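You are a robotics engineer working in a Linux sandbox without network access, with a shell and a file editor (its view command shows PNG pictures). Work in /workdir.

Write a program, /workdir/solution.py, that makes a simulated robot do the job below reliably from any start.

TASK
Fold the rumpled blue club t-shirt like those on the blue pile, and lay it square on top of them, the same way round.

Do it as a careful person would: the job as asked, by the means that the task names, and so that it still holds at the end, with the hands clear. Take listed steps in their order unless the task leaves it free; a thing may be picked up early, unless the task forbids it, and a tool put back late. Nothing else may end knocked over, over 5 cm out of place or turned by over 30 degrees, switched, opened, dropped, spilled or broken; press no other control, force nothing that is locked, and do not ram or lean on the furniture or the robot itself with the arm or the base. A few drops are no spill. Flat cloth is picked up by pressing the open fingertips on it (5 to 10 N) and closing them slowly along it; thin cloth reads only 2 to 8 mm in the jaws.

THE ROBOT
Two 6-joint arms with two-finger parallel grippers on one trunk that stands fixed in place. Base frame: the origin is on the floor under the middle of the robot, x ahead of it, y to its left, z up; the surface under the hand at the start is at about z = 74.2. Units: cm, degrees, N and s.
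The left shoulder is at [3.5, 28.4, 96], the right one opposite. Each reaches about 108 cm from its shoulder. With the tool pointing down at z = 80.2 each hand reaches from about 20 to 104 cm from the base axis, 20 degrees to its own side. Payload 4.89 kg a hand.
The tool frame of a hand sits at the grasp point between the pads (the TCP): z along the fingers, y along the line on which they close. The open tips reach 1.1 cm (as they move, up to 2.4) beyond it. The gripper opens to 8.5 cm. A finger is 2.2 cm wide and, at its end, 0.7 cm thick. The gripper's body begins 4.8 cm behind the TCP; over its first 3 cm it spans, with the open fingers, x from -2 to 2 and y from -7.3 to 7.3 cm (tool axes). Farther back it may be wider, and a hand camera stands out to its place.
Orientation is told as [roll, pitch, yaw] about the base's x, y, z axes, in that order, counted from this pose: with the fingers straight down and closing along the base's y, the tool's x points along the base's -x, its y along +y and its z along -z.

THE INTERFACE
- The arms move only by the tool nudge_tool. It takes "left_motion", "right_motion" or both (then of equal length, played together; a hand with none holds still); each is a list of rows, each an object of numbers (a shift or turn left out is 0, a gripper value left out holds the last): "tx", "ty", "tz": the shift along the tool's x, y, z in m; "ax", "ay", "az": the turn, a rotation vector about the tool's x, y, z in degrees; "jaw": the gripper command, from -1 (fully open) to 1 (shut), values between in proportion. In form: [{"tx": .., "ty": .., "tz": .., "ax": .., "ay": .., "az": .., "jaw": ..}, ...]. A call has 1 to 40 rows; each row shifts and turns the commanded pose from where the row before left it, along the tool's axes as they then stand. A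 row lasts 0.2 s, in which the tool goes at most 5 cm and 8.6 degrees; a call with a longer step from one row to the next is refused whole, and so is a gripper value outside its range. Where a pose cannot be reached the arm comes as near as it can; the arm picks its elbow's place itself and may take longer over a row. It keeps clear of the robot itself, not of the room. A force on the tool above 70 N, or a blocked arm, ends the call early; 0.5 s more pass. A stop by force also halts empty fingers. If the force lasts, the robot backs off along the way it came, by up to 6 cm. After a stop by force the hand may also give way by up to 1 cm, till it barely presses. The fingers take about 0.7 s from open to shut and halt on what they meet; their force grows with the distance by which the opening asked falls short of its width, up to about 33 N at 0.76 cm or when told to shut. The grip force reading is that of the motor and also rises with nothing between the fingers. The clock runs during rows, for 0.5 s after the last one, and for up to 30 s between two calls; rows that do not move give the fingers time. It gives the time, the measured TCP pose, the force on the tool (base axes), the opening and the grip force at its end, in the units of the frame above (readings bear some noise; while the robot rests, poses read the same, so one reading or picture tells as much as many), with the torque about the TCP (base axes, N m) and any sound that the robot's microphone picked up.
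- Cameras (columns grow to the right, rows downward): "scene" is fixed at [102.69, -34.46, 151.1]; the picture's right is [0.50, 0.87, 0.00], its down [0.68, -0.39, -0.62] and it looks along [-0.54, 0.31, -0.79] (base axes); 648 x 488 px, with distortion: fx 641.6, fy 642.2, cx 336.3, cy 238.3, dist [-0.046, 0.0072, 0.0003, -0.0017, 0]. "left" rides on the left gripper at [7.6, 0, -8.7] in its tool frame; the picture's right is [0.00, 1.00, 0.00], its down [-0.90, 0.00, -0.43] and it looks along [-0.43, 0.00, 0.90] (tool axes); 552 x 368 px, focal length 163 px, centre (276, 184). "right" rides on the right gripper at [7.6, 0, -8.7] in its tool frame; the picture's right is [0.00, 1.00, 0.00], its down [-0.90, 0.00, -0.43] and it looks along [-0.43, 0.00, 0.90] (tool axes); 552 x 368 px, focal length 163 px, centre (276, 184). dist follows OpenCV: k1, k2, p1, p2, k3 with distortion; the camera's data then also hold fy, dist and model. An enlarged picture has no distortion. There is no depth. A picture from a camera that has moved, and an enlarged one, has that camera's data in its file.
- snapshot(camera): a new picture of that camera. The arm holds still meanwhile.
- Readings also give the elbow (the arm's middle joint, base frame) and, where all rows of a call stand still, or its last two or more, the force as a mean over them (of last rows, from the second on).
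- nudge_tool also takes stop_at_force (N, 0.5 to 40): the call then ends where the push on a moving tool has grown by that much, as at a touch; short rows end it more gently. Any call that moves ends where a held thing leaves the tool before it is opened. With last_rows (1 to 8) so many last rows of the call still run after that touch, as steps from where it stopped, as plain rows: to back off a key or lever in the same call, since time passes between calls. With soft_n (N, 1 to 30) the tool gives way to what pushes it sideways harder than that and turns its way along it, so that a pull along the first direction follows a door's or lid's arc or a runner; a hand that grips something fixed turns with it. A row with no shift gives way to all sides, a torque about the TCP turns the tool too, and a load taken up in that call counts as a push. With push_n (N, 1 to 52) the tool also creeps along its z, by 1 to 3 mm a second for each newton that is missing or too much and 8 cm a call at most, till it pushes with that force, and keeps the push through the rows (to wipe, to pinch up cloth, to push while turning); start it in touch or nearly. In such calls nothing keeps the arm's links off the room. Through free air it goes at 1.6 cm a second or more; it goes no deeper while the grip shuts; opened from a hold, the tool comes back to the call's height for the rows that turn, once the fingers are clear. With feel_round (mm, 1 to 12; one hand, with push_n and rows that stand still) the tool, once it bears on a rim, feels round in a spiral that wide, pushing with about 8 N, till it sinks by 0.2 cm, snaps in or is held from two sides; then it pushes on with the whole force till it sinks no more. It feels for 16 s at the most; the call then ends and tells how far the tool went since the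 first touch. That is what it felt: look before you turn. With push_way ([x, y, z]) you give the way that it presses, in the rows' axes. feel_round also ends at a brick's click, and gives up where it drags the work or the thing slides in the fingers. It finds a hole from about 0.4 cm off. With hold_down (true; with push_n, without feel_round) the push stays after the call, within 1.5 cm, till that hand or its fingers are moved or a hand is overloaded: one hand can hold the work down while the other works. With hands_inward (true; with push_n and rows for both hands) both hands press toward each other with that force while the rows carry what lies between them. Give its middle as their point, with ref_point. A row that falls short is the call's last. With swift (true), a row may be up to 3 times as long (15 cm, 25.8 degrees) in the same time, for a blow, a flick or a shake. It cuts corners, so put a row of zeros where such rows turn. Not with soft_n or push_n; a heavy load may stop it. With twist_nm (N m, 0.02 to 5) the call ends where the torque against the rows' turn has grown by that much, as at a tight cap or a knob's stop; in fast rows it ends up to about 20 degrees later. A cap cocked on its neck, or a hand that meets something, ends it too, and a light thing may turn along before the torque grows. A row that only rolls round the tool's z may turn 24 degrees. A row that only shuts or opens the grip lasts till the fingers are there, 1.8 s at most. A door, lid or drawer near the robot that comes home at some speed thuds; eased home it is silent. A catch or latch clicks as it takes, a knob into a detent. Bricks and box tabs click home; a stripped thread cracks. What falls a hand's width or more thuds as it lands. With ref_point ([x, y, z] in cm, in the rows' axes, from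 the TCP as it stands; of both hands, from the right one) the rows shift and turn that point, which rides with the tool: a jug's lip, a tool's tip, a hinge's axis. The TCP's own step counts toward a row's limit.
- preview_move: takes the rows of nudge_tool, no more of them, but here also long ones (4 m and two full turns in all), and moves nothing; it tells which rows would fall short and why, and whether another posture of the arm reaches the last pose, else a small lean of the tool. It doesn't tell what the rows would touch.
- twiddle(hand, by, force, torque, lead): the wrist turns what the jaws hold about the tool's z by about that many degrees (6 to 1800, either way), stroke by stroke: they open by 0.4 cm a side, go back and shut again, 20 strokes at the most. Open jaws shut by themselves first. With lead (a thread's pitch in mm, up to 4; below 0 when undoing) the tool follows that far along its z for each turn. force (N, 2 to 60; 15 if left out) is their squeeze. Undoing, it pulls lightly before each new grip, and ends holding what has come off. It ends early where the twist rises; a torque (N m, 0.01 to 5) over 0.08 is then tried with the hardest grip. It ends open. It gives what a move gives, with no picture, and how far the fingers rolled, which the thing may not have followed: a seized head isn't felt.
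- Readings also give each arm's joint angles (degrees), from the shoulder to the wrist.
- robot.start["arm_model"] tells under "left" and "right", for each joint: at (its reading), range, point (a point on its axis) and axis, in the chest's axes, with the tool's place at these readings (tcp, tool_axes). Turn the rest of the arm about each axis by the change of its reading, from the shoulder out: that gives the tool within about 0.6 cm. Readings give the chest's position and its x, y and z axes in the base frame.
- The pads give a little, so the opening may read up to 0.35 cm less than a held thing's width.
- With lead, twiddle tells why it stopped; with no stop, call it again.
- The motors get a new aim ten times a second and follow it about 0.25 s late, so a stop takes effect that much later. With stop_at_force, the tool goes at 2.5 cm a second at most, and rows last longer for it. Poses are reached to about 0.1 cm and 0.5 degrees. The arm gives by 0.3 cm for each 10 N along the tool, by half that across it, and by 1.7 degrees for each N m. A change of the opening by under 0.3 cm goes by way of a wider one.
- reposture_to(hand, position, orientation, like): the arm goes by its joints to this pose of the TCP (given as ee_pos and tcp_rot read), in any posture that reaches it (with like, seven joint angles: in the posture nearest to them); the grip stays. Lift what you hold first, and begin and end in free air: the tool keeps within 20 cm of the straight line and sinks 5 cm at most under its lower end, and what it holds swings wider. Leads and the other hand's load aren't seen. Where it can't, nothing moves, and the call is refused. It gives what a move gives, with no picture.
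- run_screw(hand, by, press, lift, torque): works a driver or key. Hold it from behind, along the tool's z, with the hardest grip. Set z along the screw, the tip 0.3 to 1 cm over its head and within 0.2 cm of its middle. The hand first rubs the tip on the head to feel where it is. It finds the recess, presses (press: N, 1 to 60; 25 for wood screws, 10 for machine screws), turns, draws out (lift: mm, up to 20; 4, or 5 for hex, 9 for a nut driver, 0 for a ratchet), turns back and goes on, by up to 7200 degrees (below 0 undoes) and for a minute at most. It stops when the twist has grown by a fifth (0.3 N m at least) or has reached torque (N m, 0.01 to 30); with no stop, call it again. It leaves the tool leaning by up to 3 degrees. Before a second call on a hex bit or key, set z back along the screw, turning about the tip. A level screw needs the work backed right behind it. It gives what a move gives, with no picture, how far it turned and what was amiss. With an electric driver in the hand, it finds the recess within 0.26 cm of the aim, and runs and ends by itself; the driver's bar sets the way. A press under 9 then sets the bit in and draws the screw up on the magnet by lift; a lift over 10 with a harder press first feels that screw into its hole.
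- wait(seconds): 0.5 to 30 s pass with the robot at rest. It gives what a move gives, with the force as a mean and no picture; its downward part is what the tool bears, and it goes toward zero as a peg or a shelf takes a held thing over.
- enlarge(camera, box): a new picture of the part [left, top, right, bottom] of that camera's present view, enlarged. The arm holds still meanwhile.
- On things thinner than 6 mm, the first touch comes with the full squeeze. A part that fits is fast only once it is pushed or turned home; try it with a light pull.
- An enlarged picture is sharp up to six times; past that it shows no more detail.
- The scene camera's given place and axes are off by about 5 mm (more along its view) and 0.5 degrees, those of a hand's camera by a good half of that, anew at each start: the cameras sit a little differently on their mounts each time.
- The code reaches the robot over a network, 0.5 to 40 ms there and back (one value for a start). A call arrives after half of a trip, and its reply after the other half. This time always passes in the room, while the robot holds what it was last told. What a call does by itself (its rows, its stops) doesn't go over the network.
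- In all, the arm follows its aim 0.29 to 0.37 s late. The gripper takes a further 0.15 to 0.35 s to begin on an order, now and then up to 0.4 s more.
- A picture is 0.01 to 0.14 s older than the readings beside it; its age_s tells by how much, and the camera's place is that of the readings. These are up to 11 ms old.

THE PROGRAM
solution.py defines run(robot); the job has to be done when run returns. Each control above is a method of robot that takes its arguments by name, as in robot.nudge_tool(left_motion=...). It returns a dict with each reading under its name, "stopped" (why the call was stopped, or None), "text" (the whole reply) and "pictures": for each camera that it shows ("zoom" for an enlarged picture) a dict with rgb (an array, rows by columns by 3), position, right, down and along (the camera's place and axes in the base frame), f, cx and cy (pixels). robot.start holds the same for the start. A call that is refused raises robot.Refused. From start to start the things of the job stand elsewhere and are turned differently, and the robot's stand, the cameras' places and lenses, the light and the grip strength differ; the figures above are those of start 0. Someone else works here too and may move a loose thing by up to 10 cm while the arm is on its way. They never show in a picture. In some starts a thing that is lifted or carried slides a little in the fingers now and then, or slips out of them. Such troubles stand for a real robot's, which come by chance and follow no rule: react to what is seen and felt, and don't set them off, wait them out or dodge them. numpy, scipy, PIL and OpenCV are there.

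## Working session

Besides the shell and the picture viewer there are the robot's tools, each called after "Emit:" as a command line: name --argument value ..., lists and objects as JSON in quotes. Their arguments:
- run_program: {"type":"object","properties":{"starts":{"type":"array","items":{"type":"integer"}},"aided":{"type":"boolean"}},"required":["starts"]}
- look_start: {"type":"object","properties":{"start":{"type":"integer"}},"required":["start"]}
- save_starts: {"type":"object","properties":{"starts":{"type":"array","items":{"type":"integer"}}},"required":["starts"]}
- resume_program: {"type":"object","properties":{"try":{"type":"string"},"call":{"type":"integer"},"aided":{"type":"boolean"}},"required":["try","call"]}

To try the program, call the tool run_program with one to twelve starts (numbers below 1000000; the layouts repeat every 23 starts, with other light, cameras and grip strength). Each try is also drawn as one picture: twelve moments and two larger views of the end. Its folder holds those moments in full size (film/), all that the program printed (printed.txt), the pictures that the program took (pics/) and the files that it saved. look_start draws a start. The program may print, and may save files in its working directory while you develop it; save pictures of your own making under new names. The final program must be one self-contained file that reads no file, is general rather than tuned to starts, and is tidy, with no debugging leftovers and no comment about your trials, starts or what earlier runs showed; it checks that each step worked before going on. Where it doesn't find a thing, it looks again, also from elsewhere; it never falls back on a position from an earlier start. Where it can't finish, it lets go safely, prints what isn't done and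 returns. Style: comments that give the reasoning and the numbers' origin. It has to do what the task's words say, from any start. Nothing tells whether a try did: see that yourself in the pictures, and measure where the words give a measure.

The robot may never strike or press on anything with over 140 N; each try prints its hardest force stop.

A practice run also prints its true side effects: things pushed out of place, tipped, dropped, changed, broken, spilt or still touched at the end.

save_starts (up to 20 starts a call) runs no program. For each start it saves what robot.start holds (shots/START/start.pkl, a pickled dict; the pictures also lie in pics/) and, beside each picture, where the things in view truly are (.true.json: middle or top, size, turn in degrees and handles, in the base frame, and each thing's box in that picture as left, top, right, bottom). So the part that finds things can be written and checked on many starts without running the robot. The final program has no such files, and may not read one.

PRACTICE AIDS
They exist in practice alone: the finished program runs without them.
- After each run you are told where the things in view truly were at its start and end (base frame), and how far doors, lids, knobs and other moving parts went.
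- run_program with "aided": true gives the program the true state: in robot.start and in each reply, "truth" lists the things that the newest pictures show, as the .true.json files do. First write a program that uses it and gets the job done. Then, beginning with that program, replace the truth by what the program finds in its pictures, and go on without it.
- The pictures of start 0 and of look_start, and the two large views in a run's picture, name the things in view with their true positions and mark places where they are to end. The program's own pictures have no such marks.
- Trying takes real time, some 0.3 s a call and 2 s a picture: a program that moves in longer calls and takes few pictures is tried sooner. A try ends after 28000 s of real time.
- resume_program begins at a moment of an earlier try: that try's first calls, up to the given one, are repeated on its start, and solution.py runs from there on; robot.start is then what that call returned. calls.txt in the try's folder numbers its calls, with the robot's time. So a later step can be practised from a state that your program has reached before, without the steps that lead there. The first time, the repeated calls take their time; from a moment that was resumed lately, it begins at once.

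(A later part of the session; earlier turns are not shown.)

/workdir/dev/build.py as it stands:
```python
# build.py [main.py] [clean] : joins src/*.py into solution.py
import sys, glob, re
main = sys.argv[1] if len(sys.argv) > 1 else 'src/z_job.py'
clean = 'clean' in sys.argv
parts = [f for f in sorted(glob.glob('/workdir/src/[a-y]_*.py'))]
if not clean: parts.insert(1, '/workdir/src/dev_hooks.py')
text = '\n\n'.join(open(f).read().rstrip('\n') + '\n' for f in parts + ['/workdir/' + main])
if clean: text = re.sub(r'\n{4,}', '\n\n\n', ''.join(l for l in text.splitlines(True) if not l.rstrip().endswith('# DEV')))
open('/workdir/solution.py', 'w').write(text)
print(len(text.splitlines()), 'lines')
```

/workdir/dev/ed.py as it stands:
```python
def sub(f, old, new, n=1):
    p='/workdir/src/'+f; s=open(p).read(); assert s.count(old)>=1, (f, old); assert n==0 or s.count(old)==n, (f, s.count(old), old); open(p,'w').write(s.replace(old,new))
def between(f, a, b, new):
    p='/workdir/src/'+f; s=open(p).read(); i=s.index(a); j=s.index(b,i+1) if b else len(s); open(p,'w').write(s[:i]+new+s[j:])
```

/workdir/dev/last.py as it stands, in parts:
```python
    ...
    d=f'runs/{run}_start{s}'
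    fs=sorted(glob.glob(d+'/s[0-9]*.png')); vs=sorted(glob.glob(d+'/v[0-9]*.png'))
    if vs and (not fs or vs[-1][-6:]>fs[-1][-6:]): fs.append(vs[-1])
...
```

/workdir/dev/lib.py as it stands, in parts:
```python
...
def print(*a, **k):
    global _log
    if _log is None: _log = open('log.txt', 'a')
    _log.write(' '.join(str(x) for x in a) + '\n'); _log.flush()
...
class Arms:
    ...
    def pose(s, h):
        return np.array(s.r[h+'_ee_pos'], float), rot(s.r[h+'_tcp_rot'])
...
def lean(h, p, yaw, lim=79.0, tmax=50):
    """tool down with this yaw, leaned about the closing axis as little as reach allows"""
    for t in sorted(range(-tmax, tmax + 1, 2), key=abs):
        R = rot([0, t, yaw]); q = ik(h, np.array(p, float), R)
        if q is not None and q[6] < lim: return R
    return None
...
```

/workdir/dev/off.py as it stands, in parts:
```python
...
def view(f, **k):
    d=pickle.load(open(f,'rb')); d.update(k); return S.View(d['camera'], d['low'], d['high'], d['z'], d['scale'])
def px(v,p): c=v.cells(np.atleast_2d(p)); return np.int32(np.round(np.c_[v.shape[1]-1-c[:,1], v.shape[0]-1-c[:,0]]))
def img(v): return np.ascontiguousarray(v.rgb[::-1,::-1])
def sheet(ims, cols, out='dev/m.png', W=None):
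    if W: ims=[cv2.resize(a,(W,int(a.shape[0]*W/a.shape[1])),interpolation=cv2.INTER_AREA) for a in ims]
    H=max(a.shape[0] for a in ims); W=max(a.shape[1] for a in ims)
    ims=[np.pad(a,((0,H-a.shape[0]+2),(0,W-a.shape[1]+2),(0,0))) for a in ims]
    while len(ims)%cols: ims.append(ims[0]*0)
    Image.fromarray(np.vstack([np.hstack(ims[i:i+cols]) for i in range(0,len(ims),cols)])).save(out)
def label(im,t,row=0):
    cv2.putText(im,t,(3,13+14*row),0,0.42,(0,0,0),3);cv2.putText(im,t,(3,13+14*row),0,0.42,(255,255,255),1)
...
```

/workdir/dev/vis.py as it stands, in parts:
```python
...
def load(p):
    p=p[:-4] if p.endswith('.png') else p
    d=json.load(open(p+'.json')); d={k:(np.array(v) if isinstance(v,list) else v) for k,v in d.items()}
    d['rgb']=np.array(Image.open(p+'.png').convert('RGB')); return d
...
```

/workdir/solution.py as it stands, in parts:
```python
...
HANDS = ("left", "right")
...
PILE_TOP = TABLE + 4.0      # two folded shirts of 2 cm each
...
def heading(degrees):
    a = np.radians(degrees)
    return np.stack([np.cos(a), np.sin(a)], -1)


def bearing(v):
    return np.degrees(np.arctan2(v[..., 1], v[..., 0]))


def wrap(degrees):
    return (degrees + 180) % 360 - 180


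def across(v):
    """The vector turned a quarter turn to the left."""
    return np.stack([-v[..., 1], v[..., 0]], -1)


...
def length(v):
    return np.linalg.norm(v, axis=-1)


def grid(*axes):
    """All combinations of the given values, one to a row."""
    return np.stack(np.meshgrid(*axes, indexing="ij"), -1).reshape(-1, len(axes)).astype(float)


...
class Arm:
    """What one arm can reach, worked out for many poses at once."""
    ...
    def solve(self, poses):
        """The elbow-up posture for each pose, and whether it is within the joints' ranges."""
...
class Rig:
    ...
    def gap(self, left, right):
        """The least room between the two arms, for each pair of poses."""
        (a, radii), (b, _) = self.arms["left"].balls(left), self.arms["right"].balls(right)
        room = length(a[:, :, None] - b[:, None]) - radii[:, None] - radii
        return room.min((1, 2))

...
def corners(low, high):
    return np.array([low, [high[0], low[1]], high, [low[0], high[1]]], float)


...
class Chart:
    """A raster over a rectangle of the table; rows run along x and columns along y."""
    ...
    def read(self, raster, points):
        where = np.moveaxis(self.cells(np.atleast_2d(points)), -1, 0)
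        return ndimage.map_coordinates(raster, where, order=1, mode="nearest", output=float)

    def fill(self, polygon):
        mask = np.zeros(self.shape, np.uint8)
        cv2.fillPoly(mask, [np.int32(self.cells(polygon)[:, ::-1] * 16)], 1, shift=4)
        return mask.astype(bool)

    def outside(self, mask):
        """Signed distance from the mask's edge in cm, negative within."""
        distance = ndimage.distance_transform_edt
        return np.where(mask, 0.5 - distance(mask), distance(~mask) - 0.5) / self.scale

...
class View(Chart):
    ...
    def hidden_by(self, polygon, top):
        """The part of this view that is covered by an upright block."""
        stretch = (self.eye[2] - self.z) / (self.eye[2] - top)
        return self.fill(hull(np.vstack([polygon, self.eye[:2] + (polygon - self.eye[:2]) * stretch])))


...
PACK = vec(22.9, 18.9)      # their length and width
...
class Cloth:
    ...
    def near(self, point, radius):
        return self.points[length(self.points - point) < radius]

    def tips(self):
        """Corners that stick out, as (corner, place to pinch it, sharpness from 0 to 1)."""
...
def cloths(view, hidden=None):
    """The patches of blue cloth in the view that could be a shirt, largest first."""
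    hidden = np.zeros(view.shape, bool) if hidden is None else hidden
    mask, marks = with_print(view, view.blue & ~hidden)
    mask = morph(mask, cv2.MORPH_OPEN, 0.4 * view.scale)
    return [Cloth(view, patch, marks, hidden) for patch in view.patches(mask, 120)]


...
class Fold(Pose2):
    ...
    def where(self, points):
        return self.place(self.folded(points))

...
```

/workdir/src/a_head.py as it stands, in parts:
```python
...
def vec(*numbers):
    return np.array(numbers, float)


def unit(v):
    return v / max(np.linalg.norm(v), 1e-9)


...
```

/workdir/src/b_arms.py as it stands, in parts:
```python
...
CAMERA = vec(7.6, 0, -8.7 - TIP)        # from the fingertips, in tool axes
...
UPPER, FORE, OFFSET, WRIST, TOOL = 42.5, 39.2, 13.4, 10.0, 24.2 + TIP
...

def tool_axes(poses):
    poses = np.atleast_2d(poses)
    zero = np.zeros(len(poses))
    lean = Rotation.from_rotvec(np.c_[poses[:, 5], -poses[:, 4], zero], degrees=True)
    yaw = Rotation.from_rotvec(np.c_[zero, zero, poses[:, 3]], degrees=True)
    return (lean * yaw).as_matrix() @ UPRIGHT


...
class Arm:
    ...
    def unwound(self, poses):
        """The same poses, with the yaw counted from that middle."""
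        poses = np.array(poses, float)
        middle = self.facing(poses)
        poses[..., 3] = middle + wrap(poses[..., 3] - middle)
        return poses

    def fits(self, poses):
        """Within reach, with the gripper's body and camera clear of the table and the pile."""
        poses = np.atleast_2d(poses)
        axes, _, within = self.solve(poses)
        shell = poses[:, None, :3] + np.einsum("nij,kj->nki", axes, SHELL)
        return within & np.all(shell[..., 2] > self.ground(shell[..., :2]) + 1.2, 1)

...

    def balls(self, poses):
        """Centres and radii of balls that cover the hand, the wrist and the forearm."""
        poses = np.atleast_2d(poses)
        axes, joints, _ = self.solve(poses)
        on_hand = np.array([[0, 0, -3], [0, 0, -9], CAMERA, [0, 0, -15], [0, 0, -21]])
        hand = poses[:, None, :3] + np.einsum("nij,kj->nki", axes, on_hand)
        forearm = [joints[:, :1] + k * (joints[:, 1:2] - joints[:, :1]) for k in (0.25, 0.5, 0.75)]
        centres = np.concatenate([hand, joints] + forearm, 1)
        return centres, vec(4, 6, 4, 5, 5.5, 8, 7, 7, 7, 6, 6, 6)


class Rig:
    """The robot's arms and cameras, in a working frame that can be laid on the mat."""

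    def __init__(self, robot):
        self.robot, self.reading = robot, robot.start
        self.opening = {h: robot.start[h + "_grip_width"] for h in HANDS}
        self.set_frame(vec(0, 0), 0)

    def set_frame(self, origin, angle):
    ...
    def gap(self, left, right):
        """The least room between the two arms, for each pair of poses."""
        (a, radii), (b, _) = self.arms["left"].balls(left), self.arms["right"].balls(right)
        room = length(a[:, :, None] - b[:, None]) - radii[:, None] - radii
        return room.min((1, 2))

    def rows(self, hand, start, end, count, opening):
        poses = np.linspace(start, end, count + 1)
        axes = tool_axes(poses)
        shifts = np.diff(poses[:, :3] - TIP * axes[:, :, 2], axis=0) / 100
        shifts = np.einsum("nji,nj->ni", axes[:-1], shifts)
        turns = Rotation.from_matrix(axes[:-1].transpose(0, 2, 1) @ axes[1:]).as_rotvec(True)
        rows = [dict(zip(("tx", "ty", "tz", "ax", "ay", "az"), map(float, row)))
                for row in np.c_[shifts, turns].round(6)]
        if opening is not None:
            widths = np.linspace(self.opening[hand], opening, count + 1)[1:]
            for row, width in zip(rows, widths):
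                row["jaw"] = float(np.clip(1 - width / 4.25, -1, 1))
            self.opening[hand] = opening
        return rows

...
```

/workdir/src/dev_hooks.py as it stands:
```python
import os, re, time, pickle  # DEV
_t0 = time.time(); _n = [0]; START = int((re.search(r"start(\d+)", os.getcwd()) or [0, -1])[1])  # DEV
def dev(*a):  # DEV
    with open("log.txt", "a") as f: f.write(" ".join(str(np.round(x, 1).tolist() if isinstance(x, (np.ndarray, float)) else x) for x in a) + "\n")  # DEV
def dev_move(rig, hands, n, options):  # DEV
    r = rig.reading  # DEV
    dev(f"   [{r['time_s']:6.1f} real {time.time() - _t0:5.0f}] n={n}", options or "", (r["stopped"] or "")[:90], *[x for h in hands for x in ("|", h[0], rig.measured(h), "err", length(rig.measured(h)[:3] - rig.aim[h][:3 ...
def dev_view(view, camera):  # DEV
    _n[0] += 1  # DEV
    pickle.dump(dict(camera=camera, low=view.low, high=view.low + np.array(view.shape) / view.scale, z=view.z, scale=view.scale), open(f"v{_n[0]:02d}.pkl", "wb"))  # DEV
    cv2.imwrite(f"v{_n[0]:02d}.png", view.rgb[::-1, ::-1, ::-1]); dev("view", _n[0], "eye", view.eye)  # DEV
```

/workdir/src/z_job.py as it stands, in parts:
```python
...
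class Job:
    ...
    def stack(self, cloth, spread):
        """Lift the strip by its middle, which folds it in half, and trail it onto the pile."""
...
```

```bash
cd /workdir && cat > dev/t.py <<'E'
import sys; sys.path.insert(0,'/workdir/dev')
from off import *
from solution import vec, length, across, heading, bearing
np.set_printoptions(precision=1,suppress=True,linewidth=200)
def chain(arm,poses):
    poses=np.atleast_2d(poses); axes,j,_=arm.solve(poses)
    elbow,fore,wrist,hub=[j[:,k] for k in range(4)]
    inw=(wrist-fore); inw[:,2]=0; inw/=length(inw)[:,None]
    root=np.tile(arm.root,(len(poses),1)); t=axes[:,:,2]; tip=poses[:,:3]
    cam=tip+axes@S.CAMERA
    return dict(col=(root-[0,0,12],root),sh=(root,root+13.8*inw),up=(root+13.8*inw,elbow+13.8*inw),el=(elbow+13.8*inw,elbow),fo=(elbow,fore),w1=(fore,wrist),w2=(wrist,hub),w3=(hub,tip-14*t),gr=(tip-14*t,tip-8*t),fi=(tip-8*t,tip-1*t),cam=(cam,cam))
def dist(a,b):
    s=np.linspace(0,1,25)[:,None]
    A=a[0][0]+s*(a[1][0]-a[0][0]); B=b[0][0]+s*(b[1][0]-b[0][0]); return length(A[:,None]-B).min()
RAD=dict(col=6,sh=6,up=5.5,el=6,fo=4.5,w1=5,w2=5,w3=4.5,gr=4.5,fi=2.5,cam=3)
rows=[];ok=[]
for f in glob.glob('runs/010_start*/gap.pkl'):
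    for d in pickle.load(open(f,'rb')):
        t=d['r']['text']; h=d['h']; o='left' if h=='right' else 'right'
        arms={x:S.Arm(s,d['roots'][x]) for x,s in zip(S.HANDS,(1,-1))}
        m=re.search(r'\(row (\d+): ([^;]*); short by ([\d.]+)',t)
        k=int(m.group(1)) if m else 41
        co=chain(arms[o],d['other'])
        def gaps(p):
            c=chain(arms[h],p); return sorted((dist(c[a],co[b])-RAD[a]-RAD[b],a,b,dist(c[a],co[b])) for a in c for b in co)
        if m and 'other arm' in m.group(2):
            step=length(d['poses'][1,:3]-d['poses'][0,:3]); fr=min(float(m.group(3))/step,1)
            g=gaps(d['poses'][k]*(1-fr)+fr*d['poses'][k-1]); rows.append(g[:2])
        elif arms[h].solve(d['poses'][:k])[2].all(): ok.append(min(gaps(p)[0] for p in d['poses'][max(0,k-12):k:2]))
for g in sorted(rows,key=lambda g:(sorted(g[0][1:3]),g[0][0])): print(' | '.join(f'{x[0]:.1f} {x[1]}-{x[2]}' for x in g),end=' ;; ')
print(); print([f'{x[0]:.1f} {x[1]}-{x[2]}' for x in sorted(ok)[:15]])
E
python3 dev/t.py
```

```text
-1.5 cam-cam | -1.2 w2-w1 ;; 0.6 cam-el | 1.1 cam-up ;; -0.2 cam-fo | 1.8 gr-fo ;; 0.2 fo-cam | 0.2 w1-cam ;; 1.1 cam-fo | 2.8 w2-el ;; -4.9 gr-cam | -2.8 fi-cam ;; -3.9 cam-gr | -3.9 cam-fi ;; -3.4 gr-cam | -1.9 w3-cam ;; -3.1 gr-cam | -3.1 w3-cam ;; -2.0 cam-up | 3.3 gr-up ;; -0.1 cam-up | 3.2 gr-up ;; 0.6 cam-up | 1.9 w1-w1 ;; 1.0 cam-up | 3.1 w2-up ;; 1.6 cam-up | 2.7 w2-up ;; 2.1 cam-up | 4.3 w3-up ;; 3.4 cam-up | 5.0 cam-el ;; -1.8 cam-w1 | -1.8 cam-w2 ;; -2.5 cam-w2 | -2.5 cam-w1 ;; -2.1 cam-w2 | -1.7 cam-w3 ;; -1.8 w2-cam | -1.3 w3-cam ;; -1.4 w2-cam | -1.2 w2-w3 ;; -1.4 cam-w2 | -1.1 cam-w3 ;; -1.2 cam-w2 | -0.7 cam-w3 ;; -1.0 w2-cam | -0.5 w3-cam ;; -3.9 w3-cam | -2.7 gr-cam ;; -3.6 cam-w3 | -3.6 cam-gr ;; -2.2 cam-w3 | -0.5 w3-w2 ;; -2.1 cam-w3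 | 0.1 fi-gr ;; -2.0 w3-cam | -1.4 w3-gr ;; -1.5 cam-w3 | 0.9 cam-w2 ;; -1.0 w3-cam | -0.7 gr-cam ;; -0.9 w3-cam | 0.7 w2-cam ;; 1.0 w1-el | 1.0 w2-el ;; 1.2 w1-el | 1.2 w2-el ;; 2.6 w1-el | 2.6 w2-el ;; 3.4 w1-el | 3.4 w2-el ;; 3.4 w1-el | 3.4 w2-el ;; -0.3 w2-el | 0.2 w2-up ;; 1.5 w2-el | 2.0 w2-up ;; 1.9 w2-el | 2.4 w2-up ;; 2.0 w2-el | 2.5 w2-up ;; 2.3 w2-el | 2.8 w2-up ;; 2.3 w2-el | 2.8 w2-up ;; 2.3 w2-el | 2.8 w2-up ;; 2.8 w2-el | 3.2 w2-up ;; 2.9 w2-el | 3.2 w2-up ;; -6.7 gr-fi | -6.5 gr-gr ;; -6.5 gr-fi | -5.6 gr-gr ;; -5.9 gr-fi | -5.7 gr-gr ;; -3.1 fi-gr | -2.2 fi-w3 ;; -3.1 fi-gr | -2.9 fi-w3 ;; -3.2 fi-w3 | -2.8 fi-gr ;; -1.2 fi-w3 | -0.4 gr-w2 ;; -0.7 w2-fo | -0.2 w3-fo ;; -0.6 w2-fo | -0.1 w3-fo ;; -0.5 w2-fo | -0.0 w3-fo ;; 0.5 w2-fo | 1.0 w3-fo ;; 0.6 w2-fo | 1.2 w3-fo ;; 1.4 w2-fo | 1.9 w3-fo ;; -0.3 w3-fo | 0.5 w2-fo ;; -7.3 gr-gr | -6.8 fi-gr ;; -7.3 gr-gr | -6.6 w3-gr ;; -4.2 gr-gr | -3.4 gr-w3 ;; -3.1 gr-gr | -3.1 w3-gr ;; -2.2 gr-gr | -2.2 gr-w3 ;; -2.0 gr-gr | -2.0 w3-gr ;; 3.1 gr-up | 3.8 w3-up ;; -1.1 gr-w1 | -1.1 gr-w2 ;; 1.2 w1-gr | 1.7 fo-gr ;; 1.9 gr-w1 | 1.9 gr-w2 ;; 2.1 gr-w1 | 2.1 gr-w2 ;; -1.0 gr-w2 | -0.5 gr-w3 ;; -0.9 gr-w2 | -0.7 gr-w1 ;; -0.8 gr-w2 | -0.8 w3-w2 ;; -0.8 gr-w2 | -0.3 gr-w3 ;; -0.4 gr-w2 | -0.3 w3-w2 ;; -0.2 w2-gr | -0.2 w2-w3 ;; -0.1 gr-w2 | -0.1 w3-w2 ;; 0.1 gr-w2 | 0.1 w3-w2 ;; 0.1 gr-w2 | 0.2 gr-w1 ;; 0.3 gr-w2 | 0.7 gr-w3 ;; 0.3 gr-w2 | 0.8 gr-w1 ;; 0.4 gr-w2 | 0.9 gr-w3 ;; 0.9 w2-gr | 1.1 w2-w3 ;; 0.9 gr-w2 | 1.4 gr-w3 ;; 1.0 w2-gr | 1.5 w3-gr ;; 1.1 w2-gr | 2.0 w2-w3 ;; 1.8 gr-w2 | 2.3 gr-w3 ;; -2.2 w3-gr | -2.1 gr-gr ;; -1.0 w3-gr | -0.9 gr-gr ;; -0.3 w3-gr | 1.0 gr-fi ;; 0.4 gr-w3 | 1.5 fi-w3 ;; -1.5 w1-up | -1.5 w2-up ;; -1.0 w1-up | -1.0 w2-up ;; -0.7 w1-up | -0.7 w2-up ;; 3.4 w1-up | 3.4 w2-up ;; -1.4 w2-up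 | -0.9 w3-up ;; 0.6 w2-up | 1.0 w1-up ;; 0.8 w2-up | 1.3 w3-up ;; 2.2 w2-up | 2.9 w1-up ;; 2.3 w2-up | 2.6 w1-up ;; 3.0 w2-up | 3.8 w1-up ;; 3.4 w2-up | 3.7 w3-up ;; 3.5 w2-up | 4.0 w2-el ;; 3.5 w2-up | 3.8 w3-up ;; 3.9 w2-up | 4.0 w2-el ;; 4.4 w2-up | 4.9 w3-up ;; 2.3 w1-w1 | 2.3 w1-w2 ;; -1.9 w2-w1 | -1.9 w2-w2 ;; -1.9 w2-w1 | -1.9 w2-w2 ;; -1.5 w2-w1 | -1.5 w2-w2 ;; -0.0 w2-w1 | -0.0 w2-w2 ;; 0.3 w2-w1 | 0.3 w1-w1 ;; 0.6 w2-w1 | 0.6 w2-w2 ;; 2.3 w2-w1 | 2.3 w2-w2 ;; -1.6 w3-w1 | -1.6 w3-w2 ;; -1.5 w1-w3 | -1.5 w2-w3 ;; -1.3 w3-w1 | -1.3 w3-w2 ;; -1.2 w3-w1 | -1.2 w3-w2 ;; -0.7 w3-w1 | -0.7 w3-w2 ;; -0.6 w3-w1 | -0.6 w3-w2 ;; -0.5 w3-w1 | -0.5 w3-w2 ;; -0.4 w3-w1 | -0.4 w3-w2 ;; 1.1 w3-w1 | 1.1 w3-w2 ;; -2.0 w2-w2 | -2.0 w2-w1 ;; -2.0 w2-w2 | -1.6 w3-w2 ;; -1.9 w2-w2 | -1.4 w3-w2 ;; -1.9 w2-w2 | -1.6 w3-w2 ;; -1.9 w2-w2 | -1.4 w3-w2 ;; -1.8 w2-w2 | -1.3 w3-w2 ;; -1.6 w2-w2 | -1.2 w3-w2 ;; -1.6 w2-w2 | -1.1 w3-w2 ;; -1.6 w2-w2 | -1.1 w3-w2 ;; -1.6 w2-w2 | -1.1 w3-w2 ;; -1.3 w2-w2 | -0.8 w3-w2 ;; -1.0 w2-w2 | -0.5 w3-w2 ;; -0.9 w2-w2 | -0.9 w2-w1 ;; -0.7 w2-w2 | -0.2 w2-w3 ;; -0.4 w2-w2 | -0.3 w3-w2 ;; 0.2 w2-w2 | 0.7 w3-w2 ;; 0.2 w2-w2 | 0.7 w3-w2 ;; -2.0 w2-w3 | -1.5 w2-w2 ;; -1.9 w3-w2 | -1.7 w2-w2 ;; -1.8 w3-w2 | -1.4 gr-w2 ;; -1.7 w3-w2 | -1.6 gr-w2 ;; -1.7 w3-w2 | -1.6 w2-w1 ;; -1.5 w3-w2 | -1.1 w3-w1 ;; -1.5 w3-w2 | -1.0 w3-w3 ;; -1.3 w2-w3 | -0.9 w2-w2 ;; -1.1 w3-w2 | -0.8 gr-w2 ;; -0.8 w3-w2 | -0.8 w2-w2 ;; -0.8 w2-w3 | -0.3 w3-w3 ;; -0.4 w3-w2 | 0.1 w3-w3 ;; -0.3 w2-w3 | 0.2 w3-w3 ;; -0.3 w3-w2 | -0.1 gr-w2 ;; -0.3 w3-w2 | -0.2 w2-w2 ;; -0.2 w2-w3 | -0.2 w2-gr ;; 0.2 w2-w3 | 0.7 w3-w3 ;; 0.3 w2-w3 | 0.3 w2-w2 ;; 
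['-4.7 gr-gr', '-4.4 fi-cam', '-3.7 gr-cam', '-3.6 gr-gr', '-2.9 fi-fi', '-2.0 gr-cam', '-1.4 gr-cam', '-1.1 w1-up', '-0.8 w1-up', '-0.7 w1-up', '-0.6 w1-up', '-0.4 gr-gr', '0.9 w2-up', '0.9 w2-up', '1.4 w1-up']
```

```bash
cd /workdir && cat >> dev/t.py <<'E'
print('---- where on the upper arm')
def detail(arms,h,p,o,po):
    c=chain(arms[h],p); co=chain(arms[o],po)
    g=sorted((dist(c[a],co[b])-RAD[a]-RAD[b],a,b) for a in c for b in co)[0]
    if g[2] not in('up','el','sh'): return
    s=np.linspace(0,1,25)[:,None]; a=c[g[1]]; A=a[0][0]+s*(a[1][0]-a[0][0])
    u0,u1=co['up'][0][0],co['up'][1][0]; e=S.unit(u1-u0); inw=S.unit(co['sh'][1][0]-co['sh'][0][0]); n=np.cross(e,inw)
    b=co[g[2]]; B=b[0][0]+s*(b[1][0]-b[0][0]); i=np.argmin(length(A[:,None]-B).min(1))
    print(f'{g[0]:5.1f} {g[1]} s={s[i,0]:.2f} {g[2]} along {(A[i]-u0)@e:5.1f} in {(A[i]-u0)@inw:5.1f} n {abs((A[i]-u0)@n):5.1f}')
for f in glob.glob('runs/010_start*/gap.pkl'):
    for d in pickle.load(open(f,'rb')):
        t=d['r']['text']; h=d['h']; o='left' if h=='right' else 'right'
        arms={x:S.Arm(s,d['roots'][x]) for x,s in zip(S.HANDS,(1,-1))}
        m=re.search(r'\(row (\d+): ([^;]*); short by ([\d.]+)',t)
        if m and 'other arm' in m.group(2):
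            k=int(m.group(1)); step=length(d['poses'][1,:3]-d['poses'][0,:3]); fr=min(float(m.group(3))/step,1)
            detail(arms,h,d['poses'][k]*(1-fr)+fr*d['poses'][k-1],o,d['other'])
print('blocked')
for rl,rr,l,r in (((-21,53.4),(-21,-30.6),[3.1,-19.8,78.3,-74.8,.5,.2],[10.8,-52.8,78.1,-74.6,.3,-.2]),((-21,53.4),(-21,-30.6),[4.1,-23.3,78,-74,.3,.2],[9.3,-46.8,77.8,66.2,.1,.2]),((-31,63.3),(-31,-20.7),[-10.3,-9.7,117.2,97,.3,-1.9],[-.7,-45,114.3,106.3,.4,.1])):
    detail(dict(left=S.Arm(1,vec(*rl,96)),right=S.Arm(-1,vec(*rr,96))),'left',vec(*l),'right',vec(*r))
E
python3 dev/t.py | sed -n '/----/,$p' | sort -k6 -n
```

```text
---- where on the upper arm
blocked
  1.3 w2 s=0.25 up along   8.7 in  11.6 n   2.2
  1.8 w2 s=0.79 up along   9.2 in  12.2 n   1.5
  1.6 cam s=0.00 up along  16.9 in   4.8 n   8.8
 -1.0 w1 s=1.00 up along  17.2 in  -0.4 n   9.5
  1.0 cam s=0.00 up along  19.8 in   7.9 n   5.2
  0.8 w2 s=1.00 up along  20.8 in   7.5 n   8.5
 -1.5 w1 s=1.00 up along  22.1 in   0.5 n   8.9
 -1.4 w2 s=1.00 up along  22.3 in   8.9 n   1.8
 -0.7 w1 s=1.00 up along  26.0 in   0.5 n   9.8
 -0.1 cam s=0.00 up along  26.4 in   8.4 n   0.8
  3.1 gr s=1.00 up along  26.5 in  10.1 n   8.3
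 -2.0 cam s=0.00 up along  27.6 in   6.4 n   1.0
  2.1 cam s=0.00 up along  28.0 in   9.8 n   3.9
  0.6 w2 s=0.29 up along  29.0 in   7.7 n   8.1
  4.4 w2 s=1.00 up along  31.7 in  13.9 n   5.3
  3.4 w2 s=1.00 up along  32.4 in  13.4 n   3.6
  0.6 cam s=0.00 up along  33.0 in  -1.8 n   8.9
  2.2 w2 s=0.46 up along  33.7 in   8.7 n   9.2
  3.5 w2 s=1.00 up along  34.1 in  13.5 n   3.7
  3.0 w2 s=0.46 up along  34.2 in   7.3 n  11.4
  2.3 w2 s=0.25 up along  35.0 in   5.4 n  11.7
  3.4 cam s=0.00 up along  35.1 in   6.1 n  10.3
  3.5 w2 s=0.46 up along  36.9 in  12.4 n   6.6
  3.9 w2 s=0.96 up along  37.9 in   8.8 n  11.4
  3.4 w1 s=1.00 up along  38.6 in   7.4 n  11.8
  3.4 w1 s=1.00 el along  39.0 in   7.7 n  11.7
  3.4 w1 s=1.00 el along  39.1 in   7.7 n  11.7
  2.9 w2 s=1.00 el along  39.7 in   8.3 n  10.8
  2.8 w2 s=0.46 el along  40.8 in   7.8 n  11.2
  2.3 w2 s=0.62 el along  41.2 in   5.5 n  12.1
  2.3 w2 s=0.71 el along  41.2 in   4.6 n  12.4
  2.6 w1 s=1.00 el along  42.4 in  12.0 n   6.5
  2.3 w2 s=1.00 el along  42.9 in   8.4 n  10.2
  1.9 w2 s=0.42 el along  43.7 in  11.1 n   6.6
  2.0 w2 s=0.62 el along  43.9 in   7.6 n  10.5
  1.5 w2 s=0.67 el along  44.8 in   6.8 n  10.3
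  1.2 w1 s=1.00 el along  46.0 in   3.3 n  11.2
  1.0 w1 s=1.00 el along  46.3 in   3.3 n  10.8
  2.1 w1 s=1.00 el along  48.2 in  10.7 n   4.9
 -0.3 w2 s=0.83 el along  48.3 in   2.6 n   8.6
  0.6 cam s=0.00 el along  48.4 in   2.1 n   7.3
```

```bash
cd /workdir && python3 - <<'E'
import sys; sys.path.insert(0,'dev')
from ed import *
between('b_arms.py','    def balls(self, poses):','class Rig:','''    def balls(self, poses):
        """Centres of the balls that cover the arm, for each pose."""
        poses = np.atleast_2d(poses)
        axes, joints, _ = self.solve(poses)
        elbow, fore_end, wrist, hub = np.moveaxis(joints, 1, 0)
        # The upper arm lies as far to the side of the forearm as the wrist does.
        inward = OFFSET * np.c_[-self.side * across(heading(bearing(elbow + fore_end - 2 * self.root))),
                                np.zeros(len(poses))]
        links = ([self.root + inward + k * (elbow - self.root) for k in np.linspace(0, 1, 6)]
                 + [elbow + k * (fore_end - elbow) for k in np.linspace(0, 1, 6)]
                 + [(fore_end + wrist) / 2, wrist, hub])
        hand = poses[:, None, :3] + np.einsum("nij,kj->nki", axes, ON_HAND)
        return np.float32(np.concatenate([np.stack(links, 1), hand], 1))


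''')
sub('b_arms.py','''

def tool_axes''','''# Balls on the hand, and the radii of all balls from the shoulder out. They hold the room that
# the robot itself keeps between its arms, as preview_move reports it.
ON_HAND = np.array([[0, 0, -21], [0, 0, -15], [0, 0, -9.5], [0, 0, -3.5], CAMERA])
RADII = np.float32([7.5, 7, 6.5, 8, 9.7, 8.7, 7.5, 5.8, 5.8, 5.8, 5.8, 6, 5.5, 5.7, 5.5,
                    4.8, 4.8, 5, 3.3, 4])


def room_between(left, right):
    """The least distance between two sets of balls."""
    squares = (np.sum(left ** 2, -1)[..., None] + np.sum(right ** 2, -1)[..., None, :]
               - 2 * left @ np.swapaxes(right, -1, -2))
    return np.min(np.sqrt(np.maximum(squares, 0)) - RADII[:, None] - RADII, (-1, -2))


def tool_axes''')
between('b_arms.py','        (a, radii), (b, _)','    def rows(','''        return room_between(self.arms["left"].balls(left), self.arms["right"].balls(right))

''')
E
python3 dev/build.py; cat > dev/t.py <<'E'
import sys,time; sys.path.insert(0,'/workdir/dev')
from off import *
from solution import *
np.set_printoptions(precision=1,suppress=True,linewidth=200)
G=[];OK=[]
for f in glob.glob('runs/010_start*/gap.pkl'):
    for d in pickle.load(open(f,'rb')):
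        t=d['r']['text']; h=d['h']; o='left' if h=='right' else 'right'
        arms={x:S.Arm(s,d['roots'][x]) for x,s in zip(S.HANDS,(1,-1))}
        m=re.search(r'\(row (\d+): ([^;]*); short by ([\d.]+)',t)
        if m and 'other arm' in m.group(2):
            k=int(m.group(1)); step=length(d['poses'][1,:3]-d['poses'][0,:3]); fr=min(float(m.group(3))/step,1)
            G.append(room_between(arms[h].balls(d['poses'][k]*(1-fr)+fr*d['poses'][k-1]),arms[o].balls(d['other']))[0])
print(np.sort(G)[::-1][:25], np.median(G))
for rl,rr,l,r in (((-21,53.4),(-21,-30.6),[3.1,-19.8,78.3,-74.8,.5,.2],[10.8,-52.8,78.1,-74.6,.3,-.2]),((-21,53.4),(-21,-30.6),[4.1,-23.3,78,-74,.3,.2],[9.3,-46.8,77.8,66.2,.1,.2]),((-31,63.3),(-31,-20.7),[-10.3,-9.7,117.2,97,.3,-1.9],[-.7,-45,114.3,106.3,.4,.1])):
    print(room_between(S.Arm(1,vec(*rl,96)).balls(vec(*l)),S.Arm(-1,vec(*rr,96)).balls(vec(*r))))
a=S.Arm(1,vec(0,0,96))
for z in (75,90,105,118,128):
  print(z,[ (lean,max([0]+[d for d in np.arange(80,115,.5) if a.fits(a.unwound(vec(d,0,z,180,lean,0)))[0]])) for lean in (0,12,24,36,48,60,72)])
E
python3 dev/t.py
```

```text
1470 lines
[ 1.3  1.1  0.9  0.9  0.9  0.6  0.4  0.3  0.3  0.3  0.2  0.2  0.  -0.  -0.  -0.  -0.1 -0.1 -0.2 -0.2 -0.2 -0.2 -0.3 -0.3 -0.3] -1.7004004
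[0.4]
[-0.2]
[-1.]
75 [(0, 0), (12, 0), (24, 0), (36, 0), (48, 0), (60, 0), (72, 0)]
90 [(0, 0), (12, 0), (24, 0), (36, 0), (48, 0), (60, 0), (72, 0)]
105 [(0, 0), (12, 0), (24, 0), (36, 0), (48, 0), (60, 0), (72, 0)]
118 [(0, 0), (12, 0), (24, 0), (36, 0), (48, 0), (60, 0), (72, 0)]
128 [(0, 0), (12, 0), (24, 0), (36, 0), (48, 0), (60, 0), (72, 0)]
```

```bash
cd /workdir && cat > dev/t.py <<'E'
import sys,time; sys.path.insert(0,'/workdir/dev')
from off import *
from solution import *
np.set_printoptions(precision=1,suppress=True,linewidth=200)
a=S.Arm(1,vec(0,0,96))
D=np.arange(60,115,.5)
def far(z,yaw,lean):
    P=a.unwound(np.c_[D,0*D,np.tile(vec(z,yaw,*lean),(len(D),1))]); ok=a.fits(P); return D[ok].max() if ok.any() else 0
for z in (75,90,105,118,128):
  print(z,[ (lean,far(z,90,(lean,0))) for lean in (0,12,24,36,48,60,72)])
print('pinch: lean along yaw')
for yaw in range(-180,180,15): print(yaw,[far(75,yaw,l*heading(yaw)*(1 if abs(yaw-7)<90 else -1)) for l in (0,12,24,32,40,48,56)])
E
python3 dev/t.py
```

```text
75 [(0, np.float64(91.0)), (12, np.float64(96.5)), (24, np.float64(101.0)), (36, np.float64(105.0)), (48, np.float64(107.0)), (60, 0), (72, 0)]
90 [(0, np.float64(88.5)), (12, np.float64(94.5)), (24, np.float64(100.0)), (36, np.float64(104.5)), (48, np.float64(107.5)), (60, np.float64(109.5)), (72, np.float64(109.5))]
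105 [(0, np.float64(83.0)), (12, np.float64(89.5)), (24, np.float64(96.0)), (36, np.float64(101.0)), (48, np.float64(105.5)), (60, np.float64(108.0)), (72, np.float64(109.5))]
118 [(0, np.float64(75.0)), (12, np.float64(82.5)), (24, np.float64(89.5)), (36, np.float64(96.0)), (48, np.float64(101.0)), (60, np.float64(105.0)), (72, np.float64(107.0))]
128 [(0, np.float64(66.5)), (12, np.float64(74.0)), (24, np.float64(82.0)), (36, np.float64(89.5)), (48, np.float64(96.0)), (60, np.float64(100.5)), (72, np.float64(103.5))]
pinch: lean along yaw
-180 [np.float64(64.0), np.float64(68.5), np.float64(69.5), np.float64(69.0), np.float64(67.0), np.float64(64.0), 0]
-165 [0, 0, 0, 0, 0, 0, 0]
-150 [np.float64(91.0), np.float64(95.5), np.float64(99.5), np.float64(102.0), np.float64(103.5), np.float64(104.5), np.float64(104.5)]
-135 [np.float64(91.0), np.float64(95.0), np.float64(98.0), np.float64(99.5), np.float64(101.0), np.float64(101.5), np.float64(101.5)]
-120 [np.float64(91.0), np.float64(93.5), np.float64(96.0), np.float64(97.0), np.float64(97.5), np.float64(98.0), np.float64(97.5)]
-105 [np.float64(91.0), np.float64(92.5), np.float64(93.5), np.float64(93.5), np.float64(94.0), np.float64(94.0), np.float64(93.5)]
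-90 [np.float64(91.0), np.float64(91.0), np.float64(90.5), np.float64(90.0), np.float64(89.5), np.float64(89.0), np.float64(88.5)]
-75 [np.float64(91.0), np.float64(92.5), np.float64(93.5), np.float64(94.0), np.float64(94.0), 0, 0]
-60 [np.float64(91.0), np.float64(93.5), np.float64(96.0), np.float64(97.5), np.float64(98.5), 0, 0]
-45 [np.float64(91.0), np.float64(95.0), np.float64(98.5), np.float64(100.0), np.float64(101.5), 0, 0]
-30 [np.float64(91.0), np.float64(96.0), np.float64(100.0), np.float64(102.0), np.float64(104.0), 0, 0]
-15 [np.float64(91.0), np.float64(96.5), np.float64(101.0), np.float64(103.5), np.float64(105.5), 0, 0]
0 [np.float64(91.0), np.float64(96.5), np.float64(101.0), np.float64(104.0), np.float64(106.0), 0, 0]
15 [np.float64(91.0), np.float64(96.5), np.float64(101.0), np.float64(103.0), np.float64(105.0), 0, 0]
30 [np.float64(91.0), np.float64(95.5), np.float64(99.5), np.float64(102.0), np.float64(103.5), 0, 0]
45 [np.float64(91.0), np.float64(95.0), np.float64(98.0), np.float64(99.5), np.float64(101.0), 0, 0]
60 [np.float64(91.0), np.float64(93.5), np.float64(96.0), np.float64(97.0), np.float64(97.5), 0, 0]
75 [np.float64(91.0), np.float64(92.5), np.float64(93.5), np.float64(93.5), np.float64(94.0), 0, 0]
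90 [np.float64(91.0), np.float64(91.0), np.float64(90.5), np.float64(90.0), np.float64(89.5), 0, 0]
105 [np.float64(91.0), np.float64(92.5), np.float64(93.5), np.float64(94.0), np.float64(94.0), np.float64(94.5), np.float64(94.0)]
120 [np.float64(91.0), np.float64(93.5), np.float64(96.0), np.float64(97.5), np.float64(98.5), np.float64(99.0), np.float64(99.5)]
135 [np.float64(91.0), np.float64(95.0), np.float64(98.5), np.float64(100.0), np.float64(101.5), np.float64(102.5), np.float64(103.0)]
150 [np.float64(91.0), np.float64(96.0), np.float64(100.0), np.float64(102.0), np.float64(104.0), np.float64(105.0), np.float64(105.5)]
165 [np.float64(91.0), np.float64(96.5), np.float64(101.0), np.float64(103.5), np.float64(105.5), np.float64(106.5), np.float64(107.0)]
```

```bash
cd /workdir && cat > dev/t.py <<'E'
import sys,time; sys.path.insert(0,'/workdir/dev')
from off import *
from solution import *
np.set_printoptions(precision=1,suppress=True,linewidth=200)
def table(side,tw):
    a=S.Arm(side,vec(0,0,96))
    D=np.arange(20,121,1.); Y=np.arange(0,360,10.); L=np.arange(-48,49,4.)
    g=grid(D,Y,L); P=a.unwound(np.c_[g[:,0],0*g[:,0],np.full(len(g),74.8),g[:,1],heading(g[:,1])*g[:,2:]])
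    c=np.where(a.fits(P),(g[:,2]/20)**2,99).reshape(len(D),len(Y),len(L)).min(2)
    off=np.abs(wrap(2*(Y[:,None]-Y))/2)
    return (c[:,:,None]+tw*(off/90)**1.5).min(1)
T={h:table(s,6) for h,s in zip(HANDS,(1,-1))}
def pc(h,root,p,line):
    d=length(p-root)+1; 
    return ndimage.map_coordinates(T[h],[np.clip(d-20,0,100),(bearing(line)-bearing(p-root))%180/10],order=1)
GE={0:((-31,63.3),(-31,-20.7)),7:((-21,53.4),(-21,-30.6)),10:((-26,48.4),(-26,-35.6)),13:((-31,33.3),(-31,-50.7)),2:((-36,78.3),(-36,-5.7)),6:((-31,78.4),(-31,-5.6)),4:((-31,83.3),(-31,-.7)),1:((11.9,71.8),(-47.5,12.4)),3:((7,71.8),(-52.4,12.4)),5:((1.9,71.8),(-57.5,12.4)),9:((-3.1,71.8),(-62.4,12.4)),14:((2,66.8),(-57.4,7.4)),19:((2,61.9),(-57.4,2.5))}
ch=Chart(vec(-40,-100),vec(100,60),1)
room=np.minimum(ch.outside(ch.fill(corners(vec(-1.5,-55.7),vec(43.5,1)))),ch.outside(ch.fill(corners(vec(0,-10),vec(58,23)))))
offp=lambda p: np.max(np.abs(p-[13,10.1])-PACK/2,-1)
tres=lambda p: np.maximum(np.maximum(ch.read(room,p),1-offp(p)),0)
g=grid(np.arange(2,50,1.5),np.arange(-40,12,1.5),np.arange(-180,180,10)); ax=heading(g[:,2])
pl=lambda pts: g[:,None,:2]+np.array(pts)[:,:1]*ax[:,None]+np.array(pts)[:,1:]*across(ax)[:,None]
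strip=pl(grid(np.linspace(-22,22,12),[-9.3,9.3])); base=tres(strip).max(1)**2*4
keep=base<12; g=g[keep]; ax=ax[keep]; base=base[keep]
for n,(rl,rr) in GE.items():
    R=dict(left=vec(*rl),right=vec(*rr)); arms={h:Arm(s,vec(*R[h],96)) for h,s in zip(HANDS,(1,-1))}
    def rough(h,p,z):
        d=length(p-R[h]); lean=np.interp(d+np.maximum(z-90,0)*.4,[88,95,100,104,107],[0,14,27,40,55])
        P=np.c_[p,np.full(len(p),z),bearing(p-R[h])+90,(p-R[h])/d[:,None]*lean[:,None]]; return arms[h].balls(P)
    gap=lambda l,r,z: room_between(rough('left',l,z),rough('right',r,z))
    M=pl([(-.4,7.5),(-.4,-7.5)]); cm=pc('left',R['left'],M[:,0],across(ax))+pc('right',R['right'],M[:,1],across(ax))+np.maximum(-gap(M[:,0],M[:,1],75)-3,0)+np.maximum(np.abs(g[:,2])-100,0)
    res=[]
    for s in (1,-1):
      for hem in (0,1):
        A=pl([(17.6,s*9.3),(-20,s*9.3)])[:,::1 if hem else -1]; B=pl([(17.6,-s*9.3),(-20,-s*9.3)])[:,::1 if hem else -1]
        c2=pc('left',R['left'],B[:,0],ax)+pc('right',R['right'],B[:,1],ax)+np.maximum(1-gap(B[:,0],B[:,1],75),0)**2+np.maximum(1-gap(B[:,0]+s*across(ax)*12,B[:,1]+s*across(ax)*12,88),0)**2*.3
        St=A-s*across(ax)[:,None]*30
        c1=sum(np.maximum(length(A[:,k]-R[h])-104,0)**2+.2*np.maximum(length(St[:,k]-R[h])-105,0)**2 for k,h in enumerate(HANDS))+np.maximum(1-gap(A[:,0],A[:,1],75),0)**2+.2*np.maximum(-gap(St[:,0],St[:,1],107),0)**2
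        cross=30*np.maximum(-.0-unit(R['left']-R['right'])@((A[:,0]-A[:,1]).T)/37.6,0)
        fl=pl(np.array([(18,12.3),(12.5,23),(3.8,19.2),(4.6,15.5),(-8,15.5),(-22,15.5)])*[1,-s]); over=np.maximum(-2.5-fl[...,0],0); fl[...,0]=np.maximum(fl[...,0],0)
        cf=np.mean(np.minimum(tres(fl),5)**2+.1*over**2,1)
        c=base+cm+c1+c2+cf+cross; k=np.argmin(c); res.append((c[k],s,'RL'[1-hem==0 and 0 or 1-hem],g[k],vec(base[k],c1[k],c2[k],cm[k],cf[k])))
    print(n,' || '.join(f'{r[0]:.1f} s{r[1]} hem{r[2]} {r[3]} {r[4]}' for r in sorted(res,key=lambda r:r[0])[:3]))
E
time python3 dev/t.py
```

```text
0 0.6 s-1 hemR [ 23. -22.  60.] [0.  0.  0.  0.5 0.1] || 0.8 s1 hemR [ 12.5 -23.5  80. ] [0.1 0.  0.  0.7 0. ] || 2.6 s-1 hemL [  8. -22. -90.] [0.5 0.  0.  2.1 0. ]
7 0.0 s1 hemL [ 18.5 -25.  -80. ] [0. 0. 0. 0. 0.] || 0.0 s-1 hemL [ 18.5 -25.  -80. ] [0. 0. 0. 0. 0.] || 0.0 s-1 hemR [ 21.5 -16.    0. ] [0. 0. 0. 0. 0.]
10 0.0 s1 hemL [ 18.5 -26.5 -80. ] [0. 0. 0. 0. 0.] || 0.0 s-1 hemL [  11.  -25. -100.] [0. 0. 0. 0. 0.] || 0.0 s-1 hemR [ 20.  -23.5   0. ] [0. 0. 0. 0. 0.]
13 0.0 s1 hemL [ 18.5 -32.5 -80. ] [0. 0. 0. 0. 0.] || 0.0 s1 hemR [ 20.  -14.5   0. ] [0. 0. 0. 0. 0.] || 0.0 s-1 hemL [  8. -34. -90.] [0. 0. 0. 0. 0.]
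2 10.3 s-1 hemL [ 21.5 -10.    0. ] [0.  1.8 2.8 1.5 4.2] || 11.9 s-1 hemR [35.  -2.5 90. ] [0.4 0.  0.  4.6 6.9] || 12.7 s1 hemR [35.  2. 90.] [0.4 3.  2.5 2.6 4.2]
6 6.6 s-1 hemR [36.5  0.5 70. ] [0.5 0.3 0.  1.  4.8] || 7.2 s1 hemR [35.  2. 90.] [0.4 0.  1.1 1.6 4.2] || 11.1 s-1 hemL [ 21.5 -14.5 -10. ] [0.  0.8 6.1 2.6 1.7]
4 10.9 s1 hemR [35.  2. 90.] [0.4 1.3 1.9 3.1 4.2] || 11.7 s-1 hemR [36.5  0.5 80. ] [0.  0.  0.  3.2 8.4] || 20.4 s-1 hemL [ 21.5 -13.  -10. ] [0.4 9.4 2.8 4.4 3.3]
1 0.0 s-1 hemR [ 21.5 -19.    0. ] [0. 0. 0. 0. 0.] || 0.3 s1 hemL [ 24.5 -19.  -70. ] [0.  0.3 0.  0.  0. ] || 0.7 s1 hemR [ 21.5 -11.5  30. ] [0.2 0.  0.  0.6 0. ]
3 0.0 s-1 hemR [ 21.5 -17.5   0. ] [0. 0. 0. 0. 0.] || 0.4 s1 hemR [ 21.5 -11.5  30. ] [0.2 0.  0.  0.3 0. ] || 0.5 s1 hemL [ 24.5 -17.5 -70. ] [0.5 0.  0.  0.  0. ]
5 0.0 s-1 hemR [ 21.5 -16.    0. ] [0. 0. 0. 0. 0.] || 0.8 s1 hemR [ 21.5 -11.5  30. ] [0.2 0.  0.7 0.  0. ] || 2.0 s1 hemL [ 20.  -20.5 -80. ] [0.  0.  0.  1.9 0. ]
9 0.6 s-1 hemR [ 21.5 -14.5   0. ] [0.  0.2 0.  0.  0.3] || 2.3 s1 hemR [ 21.5 -11.5  30. ] [0.2 0.  2.  0.2 0. ] || 3.6 s1 hemL [ 15.5 -23.5 -80. ] [0.1 0.  0.  3.3 0.1]
14 0.0 s1 hemL [ 21.5 -20.5 -80. ] [0. 0. 0. 0. 0.] || 0.0 s-1 hemR [ 20.  -20.5   0. ] [0. 0. 0. 0. 0.] || 0.2 s1 hemR [ 21.5 -13.   30. ] [0.2 0.  0.  0.  0. ]
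19 0.0 s1 hemL [ 18.5 -26.5 -80. ] [0. 0. 0. 0. 0.] || 0.0 s1 hemR [ 20. -10.   0.] [0. 0. 0. 0. 0.] || 0.0 s-1 hemL [  8.  -26.5 -90. ] [0. 0. 0. 0. 0.]
real	0m6.294s
user	0m6.324s
sys	0m0.132s
```

```bash
cd /workdir && cat > dev/t.py <<'E'
import sys,time; sys.path.insert(0,'/workdir/dev')
from off import *
from solution import *
ims=[]
for d in sorted(glob.glob('runs/009_start*')):
    f=sorted(glob.glob(d+'/s[0-9]*.png'))[0].replace('/s0','/v0').replace('png','pkl'); v=view(f,scale=10)
    hid=v.hidden_by(corners(vec(.5,-.3),vec(25.5,20.5)),PILE_TOP); c=cloths(v,hid)[0]; im=img(v)
    for corner,pt,sh in c.tips():
        s2=1-2*len(c.near(corner,2))/(np.pi*(2*v.scale)**2)
        q=px(v,corner)[0]; cv2.circle(im,tuple(q),3,(255,0,0),-1); cv2.putText(im,f'{sh:.2f}/{s2:.2f}',(q[0]-35,q[1]-6),0,.4,(0,0,0),3); cv2.putText(im,f'{sh:.2f}/{s2:.2f}',(q[0]-35,q[1]-6),0,.4,(255,255,0),1)
    label(im,d[9:]); ims.append(im)
sheet(ims,4,W=440)
E
python3 dev/t.py
```

```text
(no output)
```

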